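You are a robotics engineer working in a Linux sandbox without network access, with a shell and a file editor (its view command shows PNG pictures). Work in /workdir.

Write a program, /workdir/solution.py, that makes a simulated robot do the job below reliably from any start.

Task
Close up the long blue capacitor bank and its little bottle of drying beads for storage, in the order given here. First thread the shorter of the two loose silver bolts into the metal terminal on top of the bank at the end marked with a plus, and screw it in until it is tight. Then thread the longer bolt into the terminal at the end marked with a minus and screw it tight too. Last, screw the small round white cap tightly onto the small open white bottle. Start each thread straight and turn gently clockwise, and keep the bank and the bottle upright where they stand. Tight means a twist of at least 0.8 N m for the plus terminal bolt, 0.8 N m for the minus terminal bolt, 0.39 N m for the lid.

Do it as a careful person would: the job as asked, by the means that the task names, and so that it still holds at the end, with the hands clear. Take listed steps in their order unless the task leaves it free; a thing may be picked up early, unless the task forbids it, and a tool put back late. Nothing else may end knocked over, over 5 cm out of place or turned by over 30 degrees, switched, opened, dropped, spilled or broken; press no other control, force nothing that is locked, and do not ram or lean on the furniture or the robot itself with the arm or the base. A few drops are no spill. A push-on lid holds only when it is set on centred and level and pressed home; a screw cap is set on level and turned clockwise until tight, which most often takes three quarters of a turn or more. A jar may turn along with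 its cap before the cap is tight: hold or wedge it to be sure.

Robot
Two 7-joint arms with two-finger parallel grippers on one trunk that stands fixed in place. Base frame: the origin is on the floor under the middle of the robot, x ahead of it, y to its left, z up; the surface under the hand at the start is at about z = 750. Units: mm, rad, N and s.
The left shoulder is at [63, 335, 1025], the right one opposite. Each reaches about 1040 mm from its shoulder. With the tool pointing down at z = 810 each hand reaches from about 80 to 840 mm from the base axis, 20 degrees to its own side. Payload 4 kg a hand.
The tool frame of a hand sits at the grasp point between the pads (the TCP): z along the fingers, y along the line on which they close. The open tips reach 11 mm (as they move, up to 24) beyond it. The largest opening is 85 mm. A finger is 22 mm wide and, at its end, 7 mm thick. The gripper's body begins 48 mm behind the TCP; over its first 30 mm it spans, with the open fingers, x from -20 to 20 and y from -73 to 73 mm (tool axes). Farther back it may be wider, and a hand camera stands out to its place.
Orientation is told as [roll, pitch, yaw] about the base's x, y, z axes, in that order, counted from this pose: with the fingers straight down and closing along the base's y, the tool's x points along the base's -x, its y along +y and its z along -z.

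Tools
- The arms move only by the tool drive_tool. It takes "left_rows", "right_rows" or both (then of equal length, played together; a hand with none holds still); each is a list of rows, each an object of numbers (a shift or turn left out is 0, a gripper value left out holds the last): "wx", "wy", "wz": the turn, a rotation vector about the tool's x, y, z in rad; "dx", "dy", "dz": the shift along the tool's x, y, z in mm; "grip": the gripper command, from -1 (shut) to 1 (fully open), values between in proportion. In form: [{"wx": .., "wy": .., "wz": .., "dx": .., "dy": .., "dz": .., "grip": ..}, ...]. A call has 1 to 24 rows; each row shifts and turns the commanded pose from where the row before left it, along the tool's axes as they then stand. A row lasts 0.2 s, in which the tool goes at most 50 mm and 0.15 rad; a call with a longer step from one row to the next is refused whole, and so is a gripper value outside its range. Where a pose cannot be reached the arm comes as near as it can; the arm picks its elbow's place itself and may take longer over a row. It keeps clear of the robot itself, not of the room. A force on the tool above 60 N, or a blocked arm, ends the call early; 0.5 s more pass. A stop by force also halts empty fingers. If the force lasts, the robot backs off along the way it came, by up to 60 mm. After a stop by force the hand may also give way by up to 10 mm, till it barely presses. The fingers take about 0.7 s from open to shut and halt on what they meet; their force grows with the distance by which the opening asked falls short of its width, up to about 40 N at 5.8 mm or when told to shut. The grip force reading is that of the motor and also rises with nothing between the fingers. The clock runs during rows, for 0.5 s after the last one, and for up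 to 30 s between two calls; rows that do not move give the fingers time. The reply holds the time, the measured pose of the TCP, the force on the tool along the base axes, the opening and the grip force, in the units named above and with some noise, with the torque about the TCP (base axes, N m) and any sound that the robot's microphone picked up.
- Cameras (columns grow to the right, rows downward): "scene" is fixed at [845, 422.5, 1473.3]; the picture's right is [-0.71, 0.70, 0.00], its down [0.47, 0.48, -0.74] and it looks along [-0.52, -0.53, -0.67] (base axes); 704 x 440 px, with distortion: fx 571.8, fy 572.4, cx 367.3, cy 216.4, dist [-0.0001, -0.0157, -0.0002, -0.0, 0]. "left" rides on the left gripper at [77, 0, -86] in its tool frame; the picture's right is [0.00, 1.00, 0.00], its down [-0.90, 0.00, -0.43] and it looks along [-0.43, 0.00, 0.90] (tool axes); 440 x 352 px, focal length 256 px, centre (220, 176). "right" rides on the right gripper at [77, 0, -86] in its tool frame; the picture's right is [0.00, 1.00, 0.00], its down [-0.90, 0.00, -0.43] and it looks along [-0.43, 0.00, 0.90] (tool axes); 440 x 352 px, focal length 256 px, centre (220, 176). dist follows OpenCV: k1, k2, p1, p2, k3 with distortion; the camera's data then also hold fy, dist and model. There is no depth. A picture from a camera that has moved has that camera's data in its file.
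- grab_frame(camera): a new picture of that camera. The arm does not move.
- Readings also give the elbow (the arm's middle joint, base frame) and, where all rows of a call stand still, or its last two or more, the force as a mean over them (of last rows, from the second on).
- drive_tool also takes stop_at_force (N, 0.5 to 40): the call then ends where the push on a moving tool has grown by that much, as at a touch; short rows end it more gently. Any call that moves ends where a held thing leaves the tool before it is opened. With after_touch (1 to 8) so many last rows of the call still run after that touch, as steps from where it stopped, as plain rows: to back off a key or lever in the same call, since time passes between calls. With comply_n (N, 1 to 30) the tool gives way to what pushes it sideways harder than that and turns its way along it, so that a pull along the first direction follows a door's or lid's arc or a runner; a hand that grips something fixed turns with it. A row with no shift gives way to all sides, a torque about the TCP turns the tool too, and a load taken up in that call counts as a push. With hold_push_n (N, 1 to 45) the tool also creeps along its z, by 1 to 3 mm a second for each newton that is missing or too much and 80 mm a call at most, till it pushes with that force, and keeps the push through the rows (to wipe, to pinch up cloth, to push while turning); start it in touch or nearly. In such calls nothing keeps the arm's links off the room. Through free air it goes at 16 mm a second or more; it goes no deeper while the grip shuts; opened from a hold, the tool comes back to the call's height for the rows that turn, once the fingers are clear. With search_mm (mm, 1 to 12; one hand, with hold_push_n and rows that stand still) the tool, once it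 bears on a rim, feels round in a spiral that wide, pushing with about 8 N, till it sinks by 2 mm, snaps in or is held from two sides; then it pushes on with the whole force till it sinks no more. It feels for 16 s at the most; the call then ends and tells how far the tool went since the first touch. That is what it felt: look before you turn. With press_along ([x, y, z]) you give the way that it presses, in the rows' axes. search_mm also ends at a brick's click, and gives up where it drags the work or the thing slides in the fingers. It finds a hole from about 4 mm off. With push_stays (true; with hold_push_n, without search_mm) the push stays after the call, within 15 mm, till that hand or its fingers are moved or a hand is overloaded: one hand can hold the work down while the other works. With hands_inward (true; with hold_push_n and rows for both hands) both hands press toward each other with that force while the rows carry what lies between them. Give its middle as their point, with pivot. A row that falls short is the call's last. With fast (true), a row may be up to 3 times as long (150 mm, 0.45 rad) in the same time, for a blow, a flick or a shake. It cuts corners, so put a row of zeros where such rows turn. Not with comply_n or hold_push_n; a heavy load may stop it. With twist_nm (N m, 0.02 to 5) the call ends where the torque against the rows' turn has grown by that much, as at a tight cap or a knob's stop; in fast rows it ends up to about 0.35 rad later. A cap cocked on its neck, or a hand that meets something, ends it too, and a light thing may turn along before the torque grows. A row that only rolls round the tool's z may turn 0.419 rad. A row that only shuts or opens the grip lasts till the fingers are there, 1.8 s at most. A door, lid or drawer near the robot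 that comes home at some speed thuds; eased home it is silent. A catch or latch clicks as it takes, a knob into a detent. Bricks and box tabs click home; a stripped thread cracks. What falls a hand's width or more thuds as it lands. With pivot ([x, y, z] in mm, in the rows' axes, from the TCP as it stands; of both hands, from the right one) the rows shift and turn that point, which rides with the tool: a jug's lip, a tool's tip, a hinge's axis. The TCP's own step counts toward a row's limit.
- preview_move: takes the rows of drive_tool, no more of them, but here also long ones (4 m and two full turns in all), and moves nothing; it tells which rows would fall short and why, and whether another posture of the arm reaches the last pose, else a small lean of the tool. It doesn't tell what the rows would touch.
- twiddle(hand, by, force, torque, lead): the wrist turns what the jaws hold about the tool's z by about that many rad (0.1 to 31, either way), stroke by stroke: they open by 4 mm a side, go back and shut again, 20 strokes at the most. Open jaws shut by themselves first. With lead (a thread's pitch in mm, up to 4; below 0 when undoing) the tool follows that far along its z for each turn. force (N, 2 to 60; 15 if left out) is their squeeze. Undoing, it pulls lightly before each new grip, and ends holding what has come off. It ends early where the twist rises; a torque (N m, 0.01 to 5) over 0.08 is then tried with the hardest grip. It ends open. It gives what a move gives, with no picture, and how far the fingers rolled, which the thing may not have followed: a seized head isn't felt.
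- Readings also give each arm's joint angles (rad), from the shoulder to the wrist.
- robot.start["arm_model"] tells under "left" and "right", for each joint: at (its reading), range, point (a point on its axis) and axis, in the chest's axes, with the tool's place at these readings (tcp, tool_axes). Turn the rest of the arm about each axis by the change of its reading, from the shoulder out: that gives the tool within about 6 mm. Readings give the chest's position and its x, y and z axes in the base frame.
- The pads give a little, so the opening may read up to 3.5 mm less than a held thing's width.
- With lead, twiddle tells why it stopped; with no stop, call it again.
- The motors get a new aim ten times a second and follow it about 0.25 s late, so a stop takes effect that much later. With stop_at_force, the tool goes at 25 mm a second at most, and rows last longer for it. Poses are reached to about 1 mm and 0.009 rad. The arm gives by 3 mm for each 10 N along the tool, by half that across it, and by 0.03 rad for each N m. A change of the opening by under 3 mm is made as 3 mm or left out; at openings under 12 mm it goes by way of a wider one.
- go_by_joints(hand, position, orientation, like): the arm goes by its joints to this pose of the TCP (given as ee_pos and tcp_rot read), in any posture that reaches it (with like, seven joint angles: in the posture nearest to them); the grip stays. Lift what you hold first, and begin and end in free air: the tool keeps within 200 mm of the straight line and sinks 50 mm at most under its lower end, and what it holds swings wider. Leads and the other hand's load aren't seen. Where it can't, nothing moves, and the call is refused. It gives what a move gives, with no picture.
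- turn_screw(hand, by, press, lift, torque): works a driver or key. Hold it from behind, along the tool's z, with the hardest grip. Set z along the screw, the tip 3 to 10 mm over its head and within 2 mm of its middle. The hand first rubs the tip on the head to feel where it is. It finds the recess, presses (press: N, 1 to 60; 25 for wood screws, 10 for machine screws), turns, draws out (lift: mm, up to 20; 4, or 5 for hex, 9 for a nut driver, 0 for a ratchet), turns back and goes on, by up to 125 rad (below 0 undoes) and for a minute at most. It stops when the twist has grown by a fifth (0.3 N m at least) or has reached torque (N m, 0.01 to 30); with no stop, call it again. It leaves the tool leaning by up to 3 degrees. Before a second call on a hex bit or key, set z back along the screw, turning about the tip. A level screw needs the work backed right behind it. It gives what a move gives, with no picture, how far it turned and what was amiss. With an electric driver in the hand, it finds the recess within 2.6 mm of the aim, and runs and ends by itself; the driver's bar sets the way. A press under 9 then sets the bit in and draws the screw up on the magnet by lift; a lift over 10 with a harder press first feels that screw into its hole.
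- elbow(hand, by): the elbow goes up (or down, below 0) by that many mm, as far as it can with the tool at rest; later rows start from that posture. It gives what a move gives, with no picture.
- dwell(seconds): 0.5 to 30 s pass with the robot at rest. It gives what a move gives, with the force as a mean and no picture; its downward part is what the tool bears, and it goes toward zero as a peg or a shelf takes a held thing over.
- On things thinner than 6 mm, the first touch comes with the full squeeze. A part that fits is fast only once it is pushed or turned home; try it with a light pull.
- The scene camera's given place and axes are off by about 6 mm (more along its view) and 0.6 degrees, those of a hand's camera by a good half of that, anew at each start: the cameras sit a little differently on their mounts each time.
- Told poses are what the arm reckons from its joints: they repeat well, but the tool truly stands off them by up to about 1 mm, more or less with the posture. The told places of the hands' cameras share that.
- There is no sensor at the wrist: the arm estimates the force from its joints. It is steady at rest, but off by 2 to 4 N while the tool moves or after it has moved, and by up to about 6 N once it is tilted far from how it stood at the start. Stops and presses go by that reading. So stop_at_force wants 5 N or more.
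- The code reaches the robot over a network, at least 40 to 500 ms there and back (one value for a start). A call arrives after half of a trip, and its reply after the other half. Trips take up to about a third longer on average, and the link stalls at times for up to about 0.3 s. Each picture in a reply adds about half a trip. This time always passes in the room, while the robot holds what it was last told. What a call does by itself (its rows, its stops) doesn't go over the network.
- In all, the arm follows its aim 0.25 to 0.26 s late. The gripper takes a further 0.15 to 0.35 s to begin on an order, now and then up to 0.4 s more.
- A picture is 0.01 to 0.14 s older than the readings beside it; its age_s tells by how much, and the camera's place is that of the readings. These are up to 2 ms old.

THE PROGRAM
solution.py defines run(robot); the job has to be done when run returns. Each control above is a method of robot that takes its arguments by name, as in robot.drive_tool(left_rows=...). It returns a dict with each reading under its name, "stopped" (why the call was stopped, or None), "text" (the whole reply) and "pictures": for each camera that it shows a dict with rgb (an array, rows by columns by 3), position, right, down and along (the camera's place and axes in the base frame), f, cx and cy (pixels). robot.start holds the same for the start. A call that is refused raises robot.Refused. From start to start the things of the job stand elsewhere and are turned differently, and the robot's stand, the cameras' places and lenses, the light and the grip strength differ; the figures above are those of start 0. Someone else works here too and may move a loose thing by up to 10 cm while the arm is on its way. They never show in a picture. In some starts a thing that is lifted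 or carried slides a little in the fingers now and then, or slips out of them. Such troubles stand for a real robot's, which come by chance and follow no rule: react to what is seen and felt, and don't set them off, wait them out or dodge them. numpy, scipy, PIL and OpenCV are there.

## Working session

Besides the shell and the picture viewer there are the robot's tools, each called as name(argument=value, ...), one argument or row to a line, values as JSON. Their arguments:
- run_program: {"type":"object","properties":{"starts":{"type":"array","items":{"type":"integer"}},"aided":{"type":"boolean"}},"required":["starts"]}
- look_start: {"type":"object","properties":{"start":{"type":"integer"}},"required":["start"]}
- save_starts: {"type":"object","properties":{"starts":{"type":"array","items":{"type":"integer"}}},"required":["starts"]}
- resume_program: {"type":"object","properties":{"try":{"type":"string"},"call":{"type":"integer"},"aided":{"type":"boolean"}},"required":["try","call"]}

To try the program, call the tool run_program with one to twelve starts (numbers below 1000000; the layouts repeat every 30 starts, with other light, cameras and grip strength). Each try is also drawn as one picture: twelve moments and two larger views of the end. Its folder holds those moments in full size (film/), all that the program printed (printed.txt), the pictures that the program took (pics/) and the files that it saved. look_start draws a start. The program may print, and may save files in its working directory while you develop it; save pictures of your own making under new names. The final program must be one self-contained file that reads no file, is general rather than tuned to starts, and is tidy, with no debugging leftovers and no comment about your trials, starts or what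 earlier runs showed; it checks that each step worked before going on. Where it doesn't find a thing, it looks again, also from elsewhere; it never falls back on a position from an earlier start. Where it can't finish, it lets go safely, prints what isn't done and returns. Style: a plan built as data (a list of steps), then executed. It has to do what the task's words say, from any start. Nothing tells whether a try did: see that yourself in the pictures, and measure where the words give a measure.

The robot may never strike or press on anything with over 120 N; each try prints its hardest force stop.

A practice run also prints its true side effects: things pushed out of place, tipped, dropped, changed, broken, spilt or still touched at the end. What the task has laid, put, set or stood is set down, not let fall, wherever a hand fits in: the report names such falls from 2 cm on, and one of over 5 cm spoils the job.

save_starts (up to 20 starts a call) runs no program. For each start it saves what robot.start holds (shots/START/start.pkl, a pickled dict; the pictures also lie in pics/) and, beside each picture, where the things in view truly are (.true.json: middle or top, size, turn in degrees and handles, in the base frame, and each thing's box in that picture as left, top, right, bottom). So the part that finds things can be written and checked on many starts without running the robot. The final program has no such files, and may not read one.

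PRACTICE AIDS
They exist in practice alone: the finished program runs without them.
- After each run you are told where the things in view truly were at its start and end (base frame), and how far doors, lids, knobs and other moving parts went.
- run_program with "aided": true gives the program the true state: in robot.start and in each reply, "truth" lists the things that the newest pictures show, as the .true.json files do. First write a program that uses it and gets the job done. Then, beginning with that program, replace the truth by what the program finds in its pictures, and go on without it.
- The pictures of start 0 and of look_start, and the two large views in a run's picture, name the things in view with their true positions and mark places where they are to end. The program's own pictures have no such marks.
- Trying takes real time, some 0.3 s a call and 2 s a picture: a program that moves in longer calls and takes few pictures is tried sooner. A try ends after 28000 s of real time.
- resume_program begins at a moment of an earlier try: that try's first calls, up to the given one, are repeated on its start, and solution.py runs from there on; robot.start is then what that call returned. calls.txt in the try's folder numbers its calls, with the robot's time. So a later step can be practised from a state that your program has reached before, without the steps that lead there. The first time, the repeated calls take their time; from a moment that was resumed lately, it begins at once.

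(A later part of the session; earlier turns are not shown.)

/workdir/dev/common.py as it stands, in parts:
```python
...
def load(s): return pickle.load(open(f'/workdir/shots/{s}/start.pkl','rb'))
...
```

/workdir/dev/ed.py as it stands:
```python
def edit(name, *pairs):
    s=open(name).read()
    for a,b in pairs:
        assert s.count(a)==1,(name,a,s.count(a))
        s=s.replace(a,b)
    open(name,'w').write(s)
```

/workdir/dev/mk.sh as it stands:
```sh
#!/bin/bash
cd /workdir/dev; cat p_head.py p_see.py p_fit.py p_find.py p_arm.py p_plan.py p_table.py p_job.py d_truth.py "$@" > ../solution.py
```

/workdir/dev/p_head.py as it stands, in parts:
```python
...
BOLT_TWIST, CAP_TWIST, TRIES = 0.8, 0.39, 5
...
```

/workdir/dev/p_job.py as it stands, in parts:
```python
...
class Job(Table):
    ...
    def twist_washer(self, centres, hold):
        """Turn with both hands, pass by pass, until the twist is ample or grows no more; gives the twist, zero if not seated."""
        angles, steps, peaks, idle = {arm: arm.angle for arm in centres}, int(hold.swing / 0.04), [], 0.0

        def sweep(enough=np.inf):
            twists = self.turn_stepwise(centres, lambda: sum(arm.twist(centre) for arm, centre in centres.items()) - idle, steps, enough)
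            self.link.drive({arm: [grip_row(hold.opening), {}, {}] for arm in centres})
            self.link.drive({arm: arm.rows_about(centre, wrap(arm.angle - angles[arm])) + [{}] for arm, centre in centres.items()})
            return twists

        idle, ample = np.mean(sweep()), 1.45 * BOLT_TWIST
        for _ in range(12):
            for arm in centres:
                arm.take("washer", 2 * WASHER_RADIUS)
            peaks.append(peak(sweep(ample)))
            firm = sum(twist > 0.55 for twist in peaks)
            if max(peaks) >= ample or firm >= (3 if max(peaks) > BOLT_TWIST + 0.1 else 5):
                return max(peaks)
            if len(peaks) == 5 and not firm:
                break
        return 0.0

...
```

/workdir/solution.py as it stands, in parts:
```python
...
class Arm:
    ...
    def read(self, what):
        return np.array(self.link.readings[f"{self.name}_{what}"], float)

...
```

```bash
cd /workdir; ls runs/051_start269; head -c 1500 runs/051_start269/printed.txt; grep -v "^   h" runs/051_start269/log.txt | cut -c1-200 | head -50; cat dev/d_truth.py | head -80
```

```text
calls.txt
film
film.png
log.txt
pics
printed.txt
solution.py
trace.txt
  cap 0.67285603 [370.27, 74.72, 762.0]
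  sight cap [365.81, 73.83, 762.0] off [-4.46, -0.89] 0.98
  sight cap [365.6, 73.49, 762.0] off [-4.67, -1.23] 1.0
  sight cap [366.3, 73.14, 762.0] off [-3.96, -1.58] 1.0
  sight cap [373.49, 67.09, 762.0] off [3.22, -7.62] 1.0
  sight cap [372.93, 67.23, 762.0] off [2.66, -7.49] 1.0
  sight cap [373.87, 66.82, 762.0] off [3.6, -7.89] 1.0
CAL left [3.37, 0.26, 1.42, -1.83, -4.53, -2.74] [369.67, 70.29, 762.0] 0.16
  sight cap [370.47, 73.82, 762.0] off [0.8, 3.53] 1.0
  sight cap [370.12, 73.8, 762.0] off [0.45, 3.51] 1.0
  sight cap [369.88, 73.83, 762.0] off [0.21, 3.54] 0.92
  sight cap [371.08, 65.77, 762.0] off [1.41, -4.52] 0.96
  sight cap [371.5, 66.07, 762.0] off [1.83, -4.22] 1.0
  sight cap [371.07, 65.64, 762.0] off [1.4, -4.65] 1.0
CAL right [-1.54, 2.82, 0.61, -0.26, 4.57, -0.4] [370.69, 69.82, 762.0] 0.14
  pick short bolt right 1.02 angle 77.98 dip 90.0 24.0
  locate [380.85, -230.45, 750.0] 0.34 [-0.36, 0.16, 0.0] [[-0.1, -0.3, 0.9], [-0.7, 0.4, 0.77], [-0.4, 0.3, 0.59]]
  locate [380.83, -230.58, 750.0] 0.44 [-0.71, 0.09, 0.0] [[-0.1, -0.1, 0.92], [-0.7, 0.5, 0.74], [-0.5, -0.0, 0.74]]
  gripped [381.0, -230.8, 794.8] yaw [-0.34, 0.23, -102.22] F [1.8, -0.5, -1.7] T [-0.02, 0.25, 0.07] 16.7  []
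  sight terminal [469.87, -33.9, 893.0] off [2.68, -0.02] 0.93
      truth plus terminal bolt [487.0, -61.0, 954.0] 139.0 1
  touch slid 0.1 [469.8, -34.3, 937.9] yaw [-0.29, -0.23, -54.09] F [0.4, -0.3, 0.5] T [-0.04, 0.15, 0.14] 16.7 stopped in row 16 (r []
      truth plus terminal bolt [469.0, -34.0, 919.0] 138.0 0
  swing 1.38 -0.92
  turned [468.8, -33.4, 937.2] yaw [-0.4, 0.0, 125.88] F [-0.8, -1.3, 7.2] T [0.01, 0.52, 0.06] 16.7  []
  pulled [468.8, -33.4, 937.2] yaw [-0.29, 0.0, 125.88] F [1.0, 1.8, -8.5] T [0.1, 0.4, 0.03] 16.7  []
  lean right 90.0
  stroke tw -0.02 [138.  90. -77.] [468.9, -33.2, 945.6] yaw [0.11, 0.06, 126.17] F [0.2, 3.0, -0.4] T [-0.3, 0.33, -0.02] 16.7  []
  stroke tw -0.01 [-42.  90. -77.] [469.2, -33.4, 946.6] yaw [-0.23, 0.29, 126.11] F [-2.5, -1.0, -0.3] T [0.01, 0.09, -0.01] 16.7  []
  stroke tw 0.02 [137.  90. -78.] [469.3, -33.1, 945.8] yaw [-0.29, -0.69, 126.17] F [-1.8, 0.0, -0.6] T [0.05, 0.13, 0.02] 16.7  []
  stroke tw -0.00 [-43.  90. -78.] [469.7, -33.6, 946.2] yaw [-0.17, -0.29, 126.39] F [1.9, 0.8, -0.9] T [-0.3, 0.34, 0.0] 16.7  []
  stroke tw 0.06 [137.  90. -78.] [469.6, -33.5, 946.2] yaw [0.0, 0.11, 125.88] F [1.4, 0.8, -0.7] T [-0.19, 0.4, 0.06] 16.7  []
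  stroke tw 0.11 [-43.  90. -78.] [469.7, -33.7, 946.3] yaw [0.0, -0.17, 125.88] F [0.7, -0.1, -0.7] T [-0.14, 0.24, 0.11] 16.7  []
  stroke tw 0.04 [137.  90. -78.] [469.7, -33.6, 946.2] yaw [0.29, -0.17, 126.11] F [-0.4, 1.7, -1.3] T [0.07, 0.37, 0.04] 16.7  []
  stroke tw 0.05 [-43.  90. -77.] [468.8, -32.9, 946.2] yaw [-0.11, -0.17, 125.99] F [2.7, 0.4, 0.5] T [-0.08, 0.42, 0.05] 16.7  []
  stroke tw 0.02 [137.  90. -78.] [468.7, -32.5, 945.3] yaw [-0.17, -0.46, 125.88] F [-1.0, -0.3, -2.3] T [-0.02, 0.27, 0.02] 16.7  []
  stroke tw 0.02 [-44.  90. -78.] [469.6, -33.1, 946.6] yaw [0.06, 0.11, 125.76] F [-1.9, 0.5, -0.4] T [-0.03, 0.16, 0.02] 17.3  []
  stroke tw 0.29 [163.  90. -78.] [468.7, -32.9, 945.8] yaw [-0.29, -0.63, 126.22] F [0.9, 0.8, 0.1] T [-0.14, 0.09, 0.29] 17.3  []
  stroke tw 0.15 [163.  90. -78.] [469.3, -32.5, 946.4] yaw [-0.29, 0.0, -88.01] F [2.4, 2.7, -1.7] T [0.07, 0.43, 0.15] 16.7  []
  sight washer [470.19, -33.81, 894.3] off [0.32, 0.08] 0.75
  stance 0.91 left 276.0 [90.0, 26.36, 90.0] [-0.59, 0.63, -0.74, 2.06, 1.79, -1.0, -0.63] [340.9, -47.4, 950.0]
  sight washer [468.99, -33.93, 894.3] off [-1.2, -0.11] 0.77
  side touch [467.7, -18.9, 903.6] yaw [-0.92, 80.1, 95.4] F [-3.7, 0.6, 0.4] T [0.1, 0.12, 0.52] 40.3  []
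  top touch [469.6, -33.9, 915.1] yaw [-0.17, -0.23, -174.01] F [0.5, 0.2, -1.6] T [-0.14, 0.12, 0.02] 40.3  []
PROBE off 0.0 10.0 0.49 37.1 -78.0 []
PROBE off 0.0 12.0 0.82 36.9 -78.0 []
PROBE off 0.0 12.0 0.8 36.9 -78.0 []
PROBE slow 0.02 12.0 0.0 36.3 -78.0 []
PROBE slow 0.02 13.0 0.0 36.8 -78.0 []
PROBE mid 0.06 13.0 0.0 36.8 -78.0 []
import pickle
LOG=open('log.txt','w') if __name__!='lib' else None
def truth_places(job):
    T={}
    for t in job.link.robot.start.get('truth',[]): T[t['name']]=t
    for o in job.raw:
        for t in o.get('truth',[]): T[t['name']]=t
    b=T['supercapacitor bank']; u=heading(np.radians(b['yaw'])); c=np.array(b['centre'])
    job.places={'plus':at_height(c-159.2*u,893),'minus':at_height(c+166.8*u,893),'short bolt':at_height(T['plus terminal bolt']['centre'],759.3),'long bolt':at_height(T['minus terminal bolt']['centre'],759.3),'cap':at_height(T['lid']['centre'],762),'bottle':at_height(T['silica gel bottle']['centre'],814)}
    return T
def hook(job,robot):
    job.raw=[]; g=robot.grab_frame
    class P:
        def __getattr__(s,k): return getattr(robot,k)
        def grab_frame(s,camera):
            o=g(camera=camera); job.raw.append(o); return o
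    job.link.robot=P()
    c=job.link.call; f=open('trace.txt','w')
    def call(tool,**k):
        try: o=c(tool,**k)
        except Setback as e: print('REFUSED',tool,k if tool!='drive_tool' else '',str(e)[:400],file=f,flush=True); raise
        for h in ('left','right'):
            if h+'_rows' in k or k.get('hand')==h:
                print(o['t'],tool[:5],h[0],len(k.get(h+'_rows',[])),o[h+'_ee_pos'],np.round(np.degrees(o[h+'_tcp_rot'])).astype(int).tolist(),np.round(o[h+'_joint angles'],1).tolist(),'el',np.round(o[h+'_elbow']).astype(int).tolist(),'F',o[h+'_contact_force'],o[h+'_opening'],(o['stopped'] or '')[:90],extra(o) or '',file=f,flush=True)
        return o
    job.link.call=call
def st(arm,tag): say(tag,arm.position,'yaw',np.degrees(arm.read('tcp_rot')),'F',arm.read('contact_force'),'T',arm.read('wrist_torque'),arm.opening,(arm.link.readings['stopped'] or '')[:20], extra(arm.link.readings))
def extra(o): return [l for l in o['text'].split('\n') if l and not l.startswith(('stops so far','left_','right_','chest','t:','left joints allow','right joints allow','stopped'))]
def tr(job,cam,*names):
    o=job.link.robot.grab_frame(camera=cam)
    for t in o.get('truth',[]):
        if any(n in t['name'] for n in names): say('      truth',t['name'],t['centre'],t.get('yaw'),t.get('tilt'))
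def verbose(job,*arms):
    c=job.link.call
    def call(tool,**k):
        o=c(tool,**k)
        for a in arms: st(a,'    . '+a.name[0])
        return o
    job.link.call=call

def say(*a):
    print(*[np.round(x, 2).tolist() if isinstance(x, np.ndarray) else round(float(x), 2) if isinstance(x, float) else x for x in a], file=LOG, flush=True)
def yaws(job, arm):
    if 'truth' not in job.link.robot.start: return np.zeros(5)
    names=['plus terminal bolt','minus terminal bolt','supercapacitor bank','lid','silica gel bottle']
    T={t['name']:t for t in job.link.robot.grab_frame(camera=arm.name).get('truth',[])}
    return np.array([T[n]['yaw'] if n in T else np.nan for n in names])

SHOTS=[]
def keep(job,arm,label,**more):
    o=job.link.robot.grab_frame(camera=arm.name); p=dict(o['pictures'][arm.name])
    p['png']=cv2.imencode('.png',np.asarray(p.pop('rgb')))[1]
    T={t['name']:t for t in o.get('truth',[])}
    SHOTS.append(dict(label=label,picture=p,error=arm.camera_error,position=arm.position,axes=arm.axes,truth=T,arm=arm.name,centre=arm.load and arm.load.centre,**more))
    pickle.dump(SHOTS,open('data.pkl','wb'))
    return T
```

View /workdir/runs/051_start269/film.png

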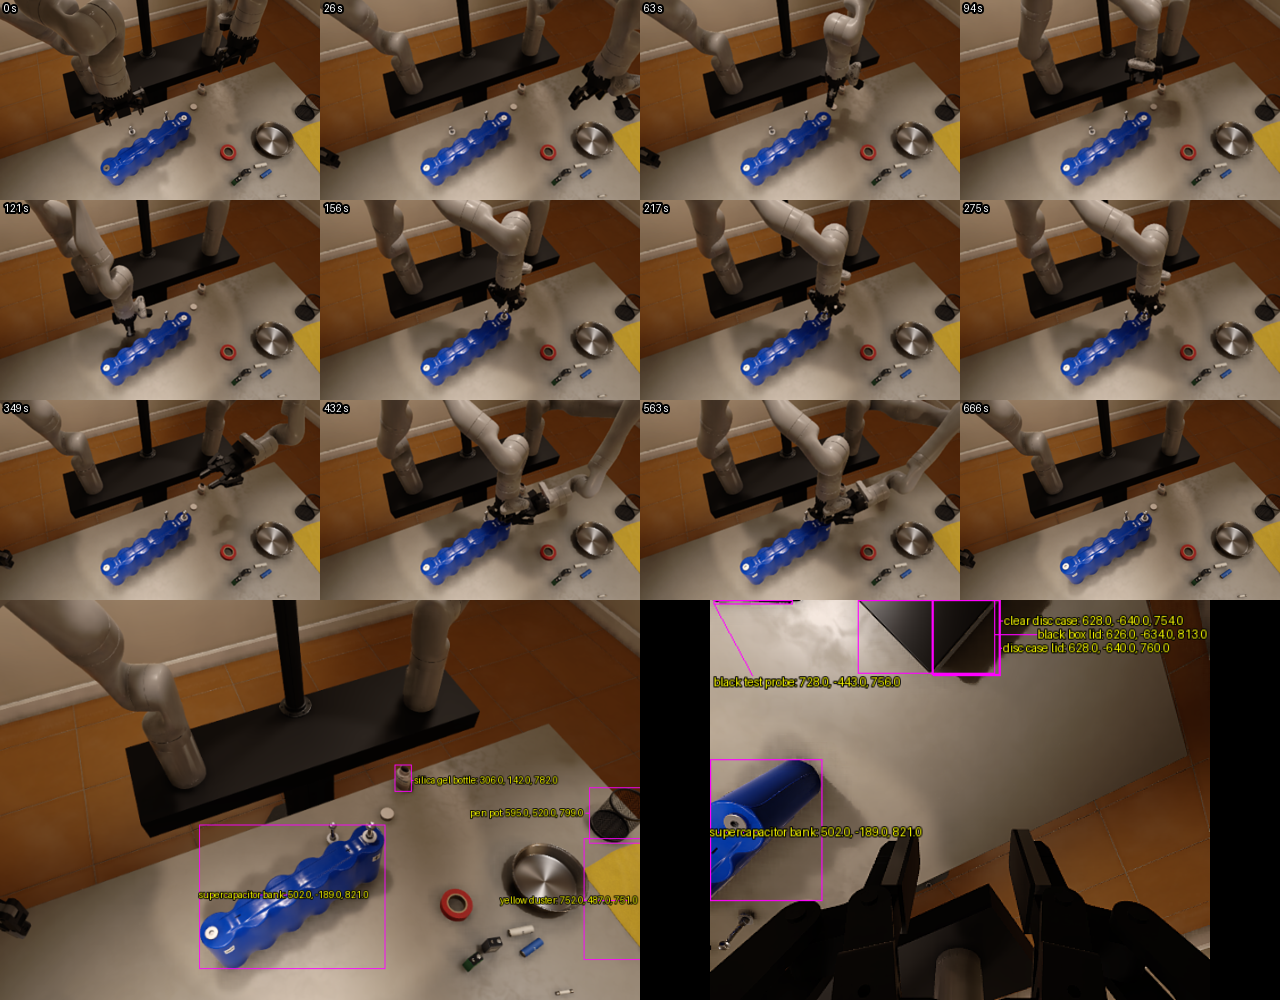

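```bash
cd /workdir; cat dev/p_plan.py; ls shots | tr '\n' ' '; python3 - <<'E'
import json,glob
for f in sorted(glob.glob('/workdir/shots/29/pics/*scene*.true.json'))[:1]:
    d=json.load(open(f))
    for t in (d if isinstance(d,list) else d.get('things',d)): print(t['name'],t.get('centre'),t.get('size'),t.get('yaw'))
E
```

```text
@dataclasses.dataclass
class Load:
    """A thing in the fingers: its centre is told in the tool's axes, and righting turns these so that it hangs upright."""

    name: str
    width: float
    hanging: float
    origin: tuple
    centre: np.ndarray
    righting: np.ndarray

    def allow_for(self, swing, axes):
        """Note a held bolt's swing about its flange, seen with the tool at axes; tells whether it was enough to matter."""
        if np.linalg.norm(swing) < 0.05:
            return False
        self.centre = self.centre + BOLT_SPAN[self.name] * (UP - turn(swing) @ UP) @ axes
        self.righting = self.righting @ turn(-swing @ axes)
        return True


Reach = collections.namedtuple("Reach", "merit arm offset axes dip depth")
Slant = collections.namedtuple("Slant", "merit point joints position axes")
Lean = collections.namedtuple("Lean", "dip stroke favour")
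Hold = collections.namedtuple("Hold", "dip past low swing opening passing")
Turning = collections.namedtuple("Turning", "first stroke dip favour")
Stance = collections.namedtuple("Stance", "merit holder turner hold angle joints turning gateway")

HAND_COLUMN = np.array([(0, 0, 0, 40), (0, 0, 100, 105), (0, 0, 200, 70), (0, 0, WRIST_BACK, 60)])
LEANS = [Lean(QUARTER, np.pi, 1.0)] + [Lean(QUARTER - lean, 2 * np.pi / 3, 0.9 - 0.5 * lean) for lean in (0.15, 0.3, 0.45, 0.6)]
GRIP_DEPTHS = [(24.0, 1.0), (16.0, 0.5), (8.0, 0.2)]
WASHER_HOLDS = [(Hold(dip=np.radians(10), past=6.0, low=BANK_TOP + 1, swing=swing, opening=40.0, passing=TABLE + 200), liking)
                for swing, liking in [(0.46, 1.0), (0.37, 0.2), (0.25, 0.04)]]
BOTTLE_HOLD = Hold(dip=np.radians(10), past=10.0, low=TABLE + 27, swing=0.0, opening=51.0, passing=TABLE + 230)
WASHER_WAYS = [(hold, [Turning(first, hold.swing, dip, favour * liking) for first in (QUARTER, -QUARTER)
                       for dip, favour in [(QUARTER, 1.0), (QUARTER - 0.1, 0.5)]]) for hold, liking in WASHER_HOLDS]
CAP_TURNINGS = [Turning(first, stroke, QUARTER, favour * (1 - 0.1 * abs(first - stroke / 2)))
                for stroke, favour in [(QUARTER, 1.0), (QUARTER / 2, 0.6)]
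                for first in np.linspace(stroke - 2.2, 2.2, 9)]


def side_pose(point, angle, hold, back=0.0, lift=0.0):
    """Pose of a nearly level hand whose lowest pad corner lies a little past the axis at point."""
    axes = pointing(angle, hold.dip)
    corner = at_height(point, hold.low + lift) + (hold.past - back) * heading(angle)
    return corner - axes @ [-PAD_HALF_WIDTH, 0, FINGERTIP], axes


def tips_at(point, angle, dip=QUARTER):
    """Pose of a hand from above whose shut fingertips are at point."""
    axes = pointing(angle, dip)
    return point - FINGERTIP * axes[..., 2], axes


def gap_between(balls, others):
    offsets = balls[..., :, None, :3] - others[..., None, :, :3]
    return (np.linalg.norm(offsets, axis=-1) - balls[..., :, None, 3] - others[..., None, :, 3]).min((-1, -2))


def reach_down(arm, posts, place, rise, depth, dip, opening):
    """The roomiest way to bring the pads, to a depth, round a point that is rise above place, with place in sight."""
    aside = np.radians(np.arange(-150, 151, 10))
    axes = pointing(arm.facing(place) + aside, dip)
    offsets = rise * UP + (depth - FINGERTIP) * axes[..., 2]
    room = clearance(hand_balls(place + offsets, axes, opening), posts, table=False)
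    sight_line = place + np.linspace(0, 1, 9)[:, None] * (offsets + axes @ CAMERA + (depth + 15) * UP)[:, None]
    in_sight = clearance(np.pad(sight_line, [(0, 0), (0, 0), (0, 1)]), posts, table=False)
    merits = ramp(room, 0, 15) * ramp(in_sight, 4, 14) * (1 - 0.05 * abs(aside)) * (1 + 0.1 * ramp(room, 15, 40))
    merits *= arm.ease(place + offsets, axes) * arm.ease(at_height(place, TABLE + 230), axes)
    best = merits.argmax()
    return Reach(merits[best], arm, offsets[best], axes[best], dip, depth)


def leans(arms, point):
    """Merit, arm and lean of each way to turn something from above with the fingertips at point."""
    return [(lean.favour * arm.ease(*tips_at(point, arm.facing(point) + np.array([0, lean.stroke / 2]), lean.dip)).min(), arm, lean)
            for arm in arms for lean in LEANS]


def gateway(turner, point, angle, height, obstacles):
    """Merit and place of the better spot beside the holding hand by which the upper one comes and goes."""
    found = []
    for side in (QUARTER, -QUARTER):
        place = at_height(point + 130 * heading(angle + side), height)
        path = np.pad(np.linspace(turner.berth[0], place, 12), [(0, 0), (0, 1)])
        gap = gap_between(np.vstack(path[:, None] + HAND_COLUMN), obstacles)
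        found.append((ramp(gap, 0, 30) * turner.ease(place, pointing(0.0)) * (1 - apart(place, turner.berth[0]) / 1e4), place))
    return max(found, key=by_score)


def postures(arm, posts, poses, opening, resting=0):
    """Merit of each series of poses from a posture of its own; then that posture, and balls for the arm and the hand."""
    scatter = np.random.default_rng(0).uniform(-1, 1, (len(poses[0][0]), 7)) * [0.6, 0.3, 1.2, 0.2, 2.5, 1.5, 2.5]
    joints, reached = arm.follow(poses, scatter)
    links = np.stack([arm.link_balls(posture) for posture in joints], 1)
    hands = np.stack([hand_balls(*pose, opening) for pose in poses], 1)
    merits = np.clip([reached, clearance(hands[..., resting:, :], posts, table=False).min(1) / 8,
                      clearance(links, posts).min(1) / 50, arm.slack(joints) / 0.4,
                      ramp(arm.frames(joints[2])[2][:, 3, 2], TABLE + 150, TABLE + 450)], 0, 1).prod(0)
    return merits, joints[0], links, hands


def slanted_reach(arm, posts, point, held, angles, dip):
    """The best way to bring a point that is told in the tool's axes as held down to point, at a dip and at one of the bearings."""
    axes = pointing(np.resize(angles, 360), dip)
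    position = point - axes @ held
    poses = [(position + (SWING_HEIGHT - position[0, 2]) * UP, axes), (position - 40 * axes[..., 2], axes), (position, axes)]
    merits, joints, _, _ = postures(arm, posts, poses, 36.0)
    best = merits.argmax()
    return Slant(merits[best], point, joints[best], position[best], axes[best])


def side_holds(holder, posts, point, hold):
    """Merit, bearing and first posture of each way to hold from the side, with balls for its arm and hand."""
    angles = np.repeat(np.arange(60) * np.pi / 30, 12)
    poses = [side_pose(point, angles, hold, BACK_OFF, SWING_HEIGHT - hold.low), side_pose(point, angles, hold, BACK_OFF),
             side_pose(point, angles, hold), side_pose(point, angles - hold.swing, hold)]
    merits, joints, links, hands = postures(holder, posts, poses, hold.opening, resting=4 if hold.low > BANK_TOP else 0)
    best = (np.argsort(-merits.reshape(60, -1), 1)[:, :3] + 12 * np.arange(60)[:, None]).ravel()
    return [(merits[i], angles[i], joints[i], links[i, 2:], hands[i, 2]) for i in best if merits[i] > 0.01]


def top_holds(turner, posts, point, dip):
    """Merit of reaching point from above at each of 60 bearings, with balls for the arm and the hand."""
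    bearings = np.arange(60) * np.pi / 30
    pose = tips_at(np.tile(point, (60, 1)), bearings, dip)
    (joints,), reached = turner.follow([pose], np.zeros((60, 7)))
    hands, links = hand_balls(*pose, 40.0), turner.link_balls(joints)
    room = clearance(hands[:, 4 if point[2] > BANK_TOP else 0:], posts, table=False)
    reached = reached * turner.ease(at_height(point, max(point[2], TABLE + 160)), pose[1])
    return reached * ramp(abs(wrap(bearings - turner.facing(point))), 3.0, 2.0) * ramp(room, 0, 8), links, hands


def stances(arms, posts, point, hold, turnings, liking=np.ones_like):
    """Ways for one hand to hold from the side while the other turns from above at point, best first."""
    found = []
    for holder, turner in (arms, arms[::-1]):
        above = {dip: top_holds(turner, posts, point, dip) for dip in {turning.dip for turning in turnings}}
        for merit, angle, joints, links, hand in side_holds(holder, posts, point, hold):
            passage, spot = gateway(turner, point, angle, hold.passing, np.vstack([*links, hand, [*(point + 45 * UP), 20]]))
            for turning in turnings:
                ease, upper_links, upper_hand = above[turning.dip]
                swept = np.rint((angle + turning.first - np.linspace(0, turning.stroke, 9)) * 30 / np.pi).astype(int) % 60
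                upper = np.r_[upper_links[swept[4]], upper_hand[swept[4]]]
                between = min(gap_between(links, upper).min(), gap_between(hand, upper_links[swept[4]]))
                total = merit * passage * turning.favour * ease[swept].min() * ramp(between, 0, 70) * liking(angle)
                found.append(Stance(total, holder, turner, hold, angle, joints, turning, spot))
    return sorted((stance for stance in found if stance.merit > 0.002), key=lambda stance: -stance.merit)
0 1 10 11 12 13 14 15 16 17 18 19 2 20 21 22 23 24 25 26 27 28 29 3 4 5 6 7 8 9 supercapacitor bank [503.0, -189.0, 821.0] [374.0, 62.0, 143.0] -77.0
silica gel bottle [306.0, 142.0, 782.0] [41.0, 28.0, 64.0] 15.0
lid [370.0, 70.0, 756.0] [31.0, 31.0, 12.0] 90.0
plus terminal bolt [380.0, -230.0, 776.0] [18.0, 18.0, 52.0] 90.0
minus terminal bolt [380.0, -70.0, 784.0] [18.0, 18.0, 68.0] 90.0
insulating tape [620.0, 100.0, 759.0] [62.0, 62.0, 19.0] 90.0
plus terminal washer [380.0, -230.0, 758.0] None None
minus terminal nut [380.0, -70.0, 765.0] None None
minus terminal washer [380.0, -70.0, 758.0] None None
steel parts dish [650.0, 295.0, 771.0] [150.0, 146.0, 42.0] 90.0
nine-volt battery [718.0, 115.0, 774.0] [26.0, 17.0, 48.0] 75.0
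```

```bash
cd /workdir/dev; python3 - <<'E'
from ed import edit
edit('p_job.py',("1.45 * BOLT_TWIST","1.7 * BOLT_TWIST"))
import json,glob,numpy as np
for n in range(30):
    T={}
    for f in sorted(glob.glob(f'/workdir/shots/{n}/pics/*.true.json')):
        d=json.load(open(f))
        for t in (d if isinstance(d,list) else d.get('things',d)): T[t['name']]=t
    b=T['supercapacitor bank']; u=np.array([np.cos(np.radians(b['yaw'])),np.sin(np.radians(b['yaw']))]); c=np.array(b['centre'][:2])
    p,m=c-159.2*u,c+166.8*u
    S=[np.array([63,335]),np.array([63,-335])]
    d=lambda q:[int(np.linalg.norm(q-s)) for s in S]
    print(n,'plus',p.round(),d(p),'minus',m.round(),d(m))
E
cat lib.py
```

```text
0 plus [ 608. -204.] [766, 559] minus [529. 112.] [516, 645]
1 plus [ 465. -211.] [678, 421] minus [448. 115.] [443, 592]
2 plus [575. 115.] [556, 681] minus [ 496. -201.] [688, 452]
3 plus [ 613. -273.] [820, 553] minus [692.  43.] [693, 734]
4 plus [603.  30.] [620, 651] minus [ 486. -275.] [742, 427]
5 plus [513.  31.] [542, 579] minus [ 391. -272.] [689, 333]
6 plus [647.  18.] [664, 682] minus [ 530. -287.] [777, 469]
7 plus [ 672. -155.] [781, 634] minus [ 347. -178.] [585, 324]
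8 plus [574.  58.] [581, 645] minus [ 653. -258.] [836, 595]
9 plus [ 523. -286.] [772, 462] minus [506.  40.] [532, 580]
10 plus [ 649. -306.] [868, 586] minus [506. -13.] [563, 547]
11 plus [ 700. -277.] [882, 639] minus [508. -13.] [564, 549]
12 plus [ 612. -158.] [738, 577] minus [440. 118.] [434, 589]
13 plus [ 342. -177.] [583, 320] minus [ 668. -183.] [796, 623]
14 plus [506. -15.] [565, 546] minus [ 395. -322.] [735, 332]
15 plus [509.  28.] [541, 575] minus [ 610. -282.] [823, 549]
16 plus [581.  87.] [574, 667] minus [ 598. -239.] [784, 543]
17 plus [572. -36.] [629, 590] minus [ 656. -351.] [906, 593]
18 plus [658. 104.] [638, 739] minus [ 568. -209.] [742, 520]
19 plus [649.  89.] [635, 723] minus [ 626. -236.] [802, 571]
20 plus [596.  18.] [620, 639] minus [ 551. -305.] [804, 488]
21 plus [ 615. -232.] [790, 561] minus [493.  71.] [504, 590]
22 plus [416.  27.] [468, 505] minus [ 387. -298.] [711, 326]
23 plus [ 567. -295.] [806, 505] minus [533.  29.] [560, 594]
24 plus [ 580. -357.] [863, 517] minus [686. -48.] [731, 686]
25 plus [480.   7.] [530, 539] minus [ 474. -319.] [772, 411]
26 plus [ 542. -259.] [763, 485] minus [480.  61.] [499, 575]
27 plus [965. 227.] [908, 1063] minus [709.  26.] [715, 739]
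28 plus [ 625. -274.] [828, 565] minus [535.  39.] [556, 602]
29 plus [467. -34.] [547, 504] minus [ 541. -352.] [836, 477]
import sys; sys.path.insert(0,'/workdir/dev')
from common import *
for _f in 'p_head p_see p_fit p_find p_arm p_plan p_table p_job d_truth'.split(): exec(compile(open(f'/workdir/dev/{_f}.py').read(),_f+'.py','exec'))
class Fake:
    def __init__(s,n): s.start=load(n); s.start['truth']=list(truth(n).values())
def fakejob(n):
    job=Job(Fake(n)); job.raw=[]; job.T=truth_places(job); return job
```

```bash
cd /workdir/dev; cat e48.py; cat sumry.sh; cat tw.py; ./mk.sh e48.py; python3 -c "import ast;ast.parse(open('/workdir/solution.py').read())"
```

```text
_start=Job.start_bolt; _done=set()
def _spill(self,bolt,term):
    """practice: lay the bolt down on purpose, by opening the slanted hand just over the table"""
    if bolt not in _done and bolt not in self.mounted:
        _done.add(bolt); arm=self.carrier(); rng=np.random.default_rng(int(abs(self.places['plus'][0])*10)+len(bolt))
        home=self.homes[bolt]
        for _ in range(2000):
            p=home+np.r_[rng.uniform(-40,120),rng.uniform(-150,150),0]
            if clearance(np.array([[*p,120]]),self.posts(),False)>0: break
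        ax=pointing(arm.facing(p)+rng.uniform(-2.5,2.5),np.arcsin(-arm.axes[2,2]))
        ax=ax@turn(np.array([0,rng.choice([-1,1])*0.45,0]))
        with contextlib.suppress(OutOfReach): self.travel(arm,p+60*UP-ax@arm.load.centre,ax); arm.move(p+20*UP-ax@arm.load.centre,ax,stop_at_force=15)
        arm.grip(60); arm.rise(60); arm.grip(0); say('LAID',p); tr(self,arm.name,term+' terminal bolt'); arm.check_load()
    _start(self,bolt,term)
PLAN[:]=[s._replace(action=_spill) if s.action is _start else s for s in PLAN]
PLAN[:]=[s for s in PLAN if s.stage!='cap' and s.action not in (Job.tighten_bolt,)]
#!/bin/bash
cd /workdir/runs; for d in $1_start*; do echo "== $d $(grep -E "SETBACK|touch slid|bottle turned|ahead" $d/log.txt | sed -E 's/\[[^]]*\] yaw.*//' | awk '{printf "%s|", $0}' | sed -E 's/ +/ /g' | cut -c1-420) slips:$(grep -c 'left the tool' $d/trace.txt)"; done
python /workdir/dev/tw.py $1 | sed -E 's/strokes \[[^]]*\] //; s/idle.*//; s/\.0//g; s/, /,/g'
import re,sys,glob,numpy as np
nan=np.nan
for d in sorted(glob.glob(f'/workdir/runs/{sys.argv[1]}_start*')):
    L=open(d+'/log.txt').read().split('STEP')
    for i,b in enumerate(L):
        if 'tighten the' in b.split('\n')[0]:
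            k=0 if 'short' in b.split('\n')[0] else 1
            rows=[(eval(m[0]),float(m[1]),eval(m[2]),eval(m[3])) for m in re.findall(r'twists (\[.*?\]) peak (\S+) (\[.*?\]) (\[.*?\])',b)]
            if not rows: continue
            strokes=[eval(x.replace(' ',',').replace('[,','[').replace(',,',',').replace(',,',',').replace(',,',',').replace('[,','['))[k] for x in re.findall(r'stroke tw \S+ (\[.*?\])',L[i-1])]
            st=re.search(r'stance (\S+) (\S+) (\S+) (\[.*?\])',b)
            y0=rows[0][3][k]-rows[0][3][2]
            print(d[-3:],'sl'[k],st[2][0],st[3],eval(st[4]),'grip',rows[1][2][0],'strokes',strokes[-5:],'gain',[float((y0-(r[3][k]-r[3][2])+180)%360-180) for r in rows[1:]],'peaks',[r[1] for r in rows[1:]],'idle sd',round(np.std(rows[0][0]),2))
```

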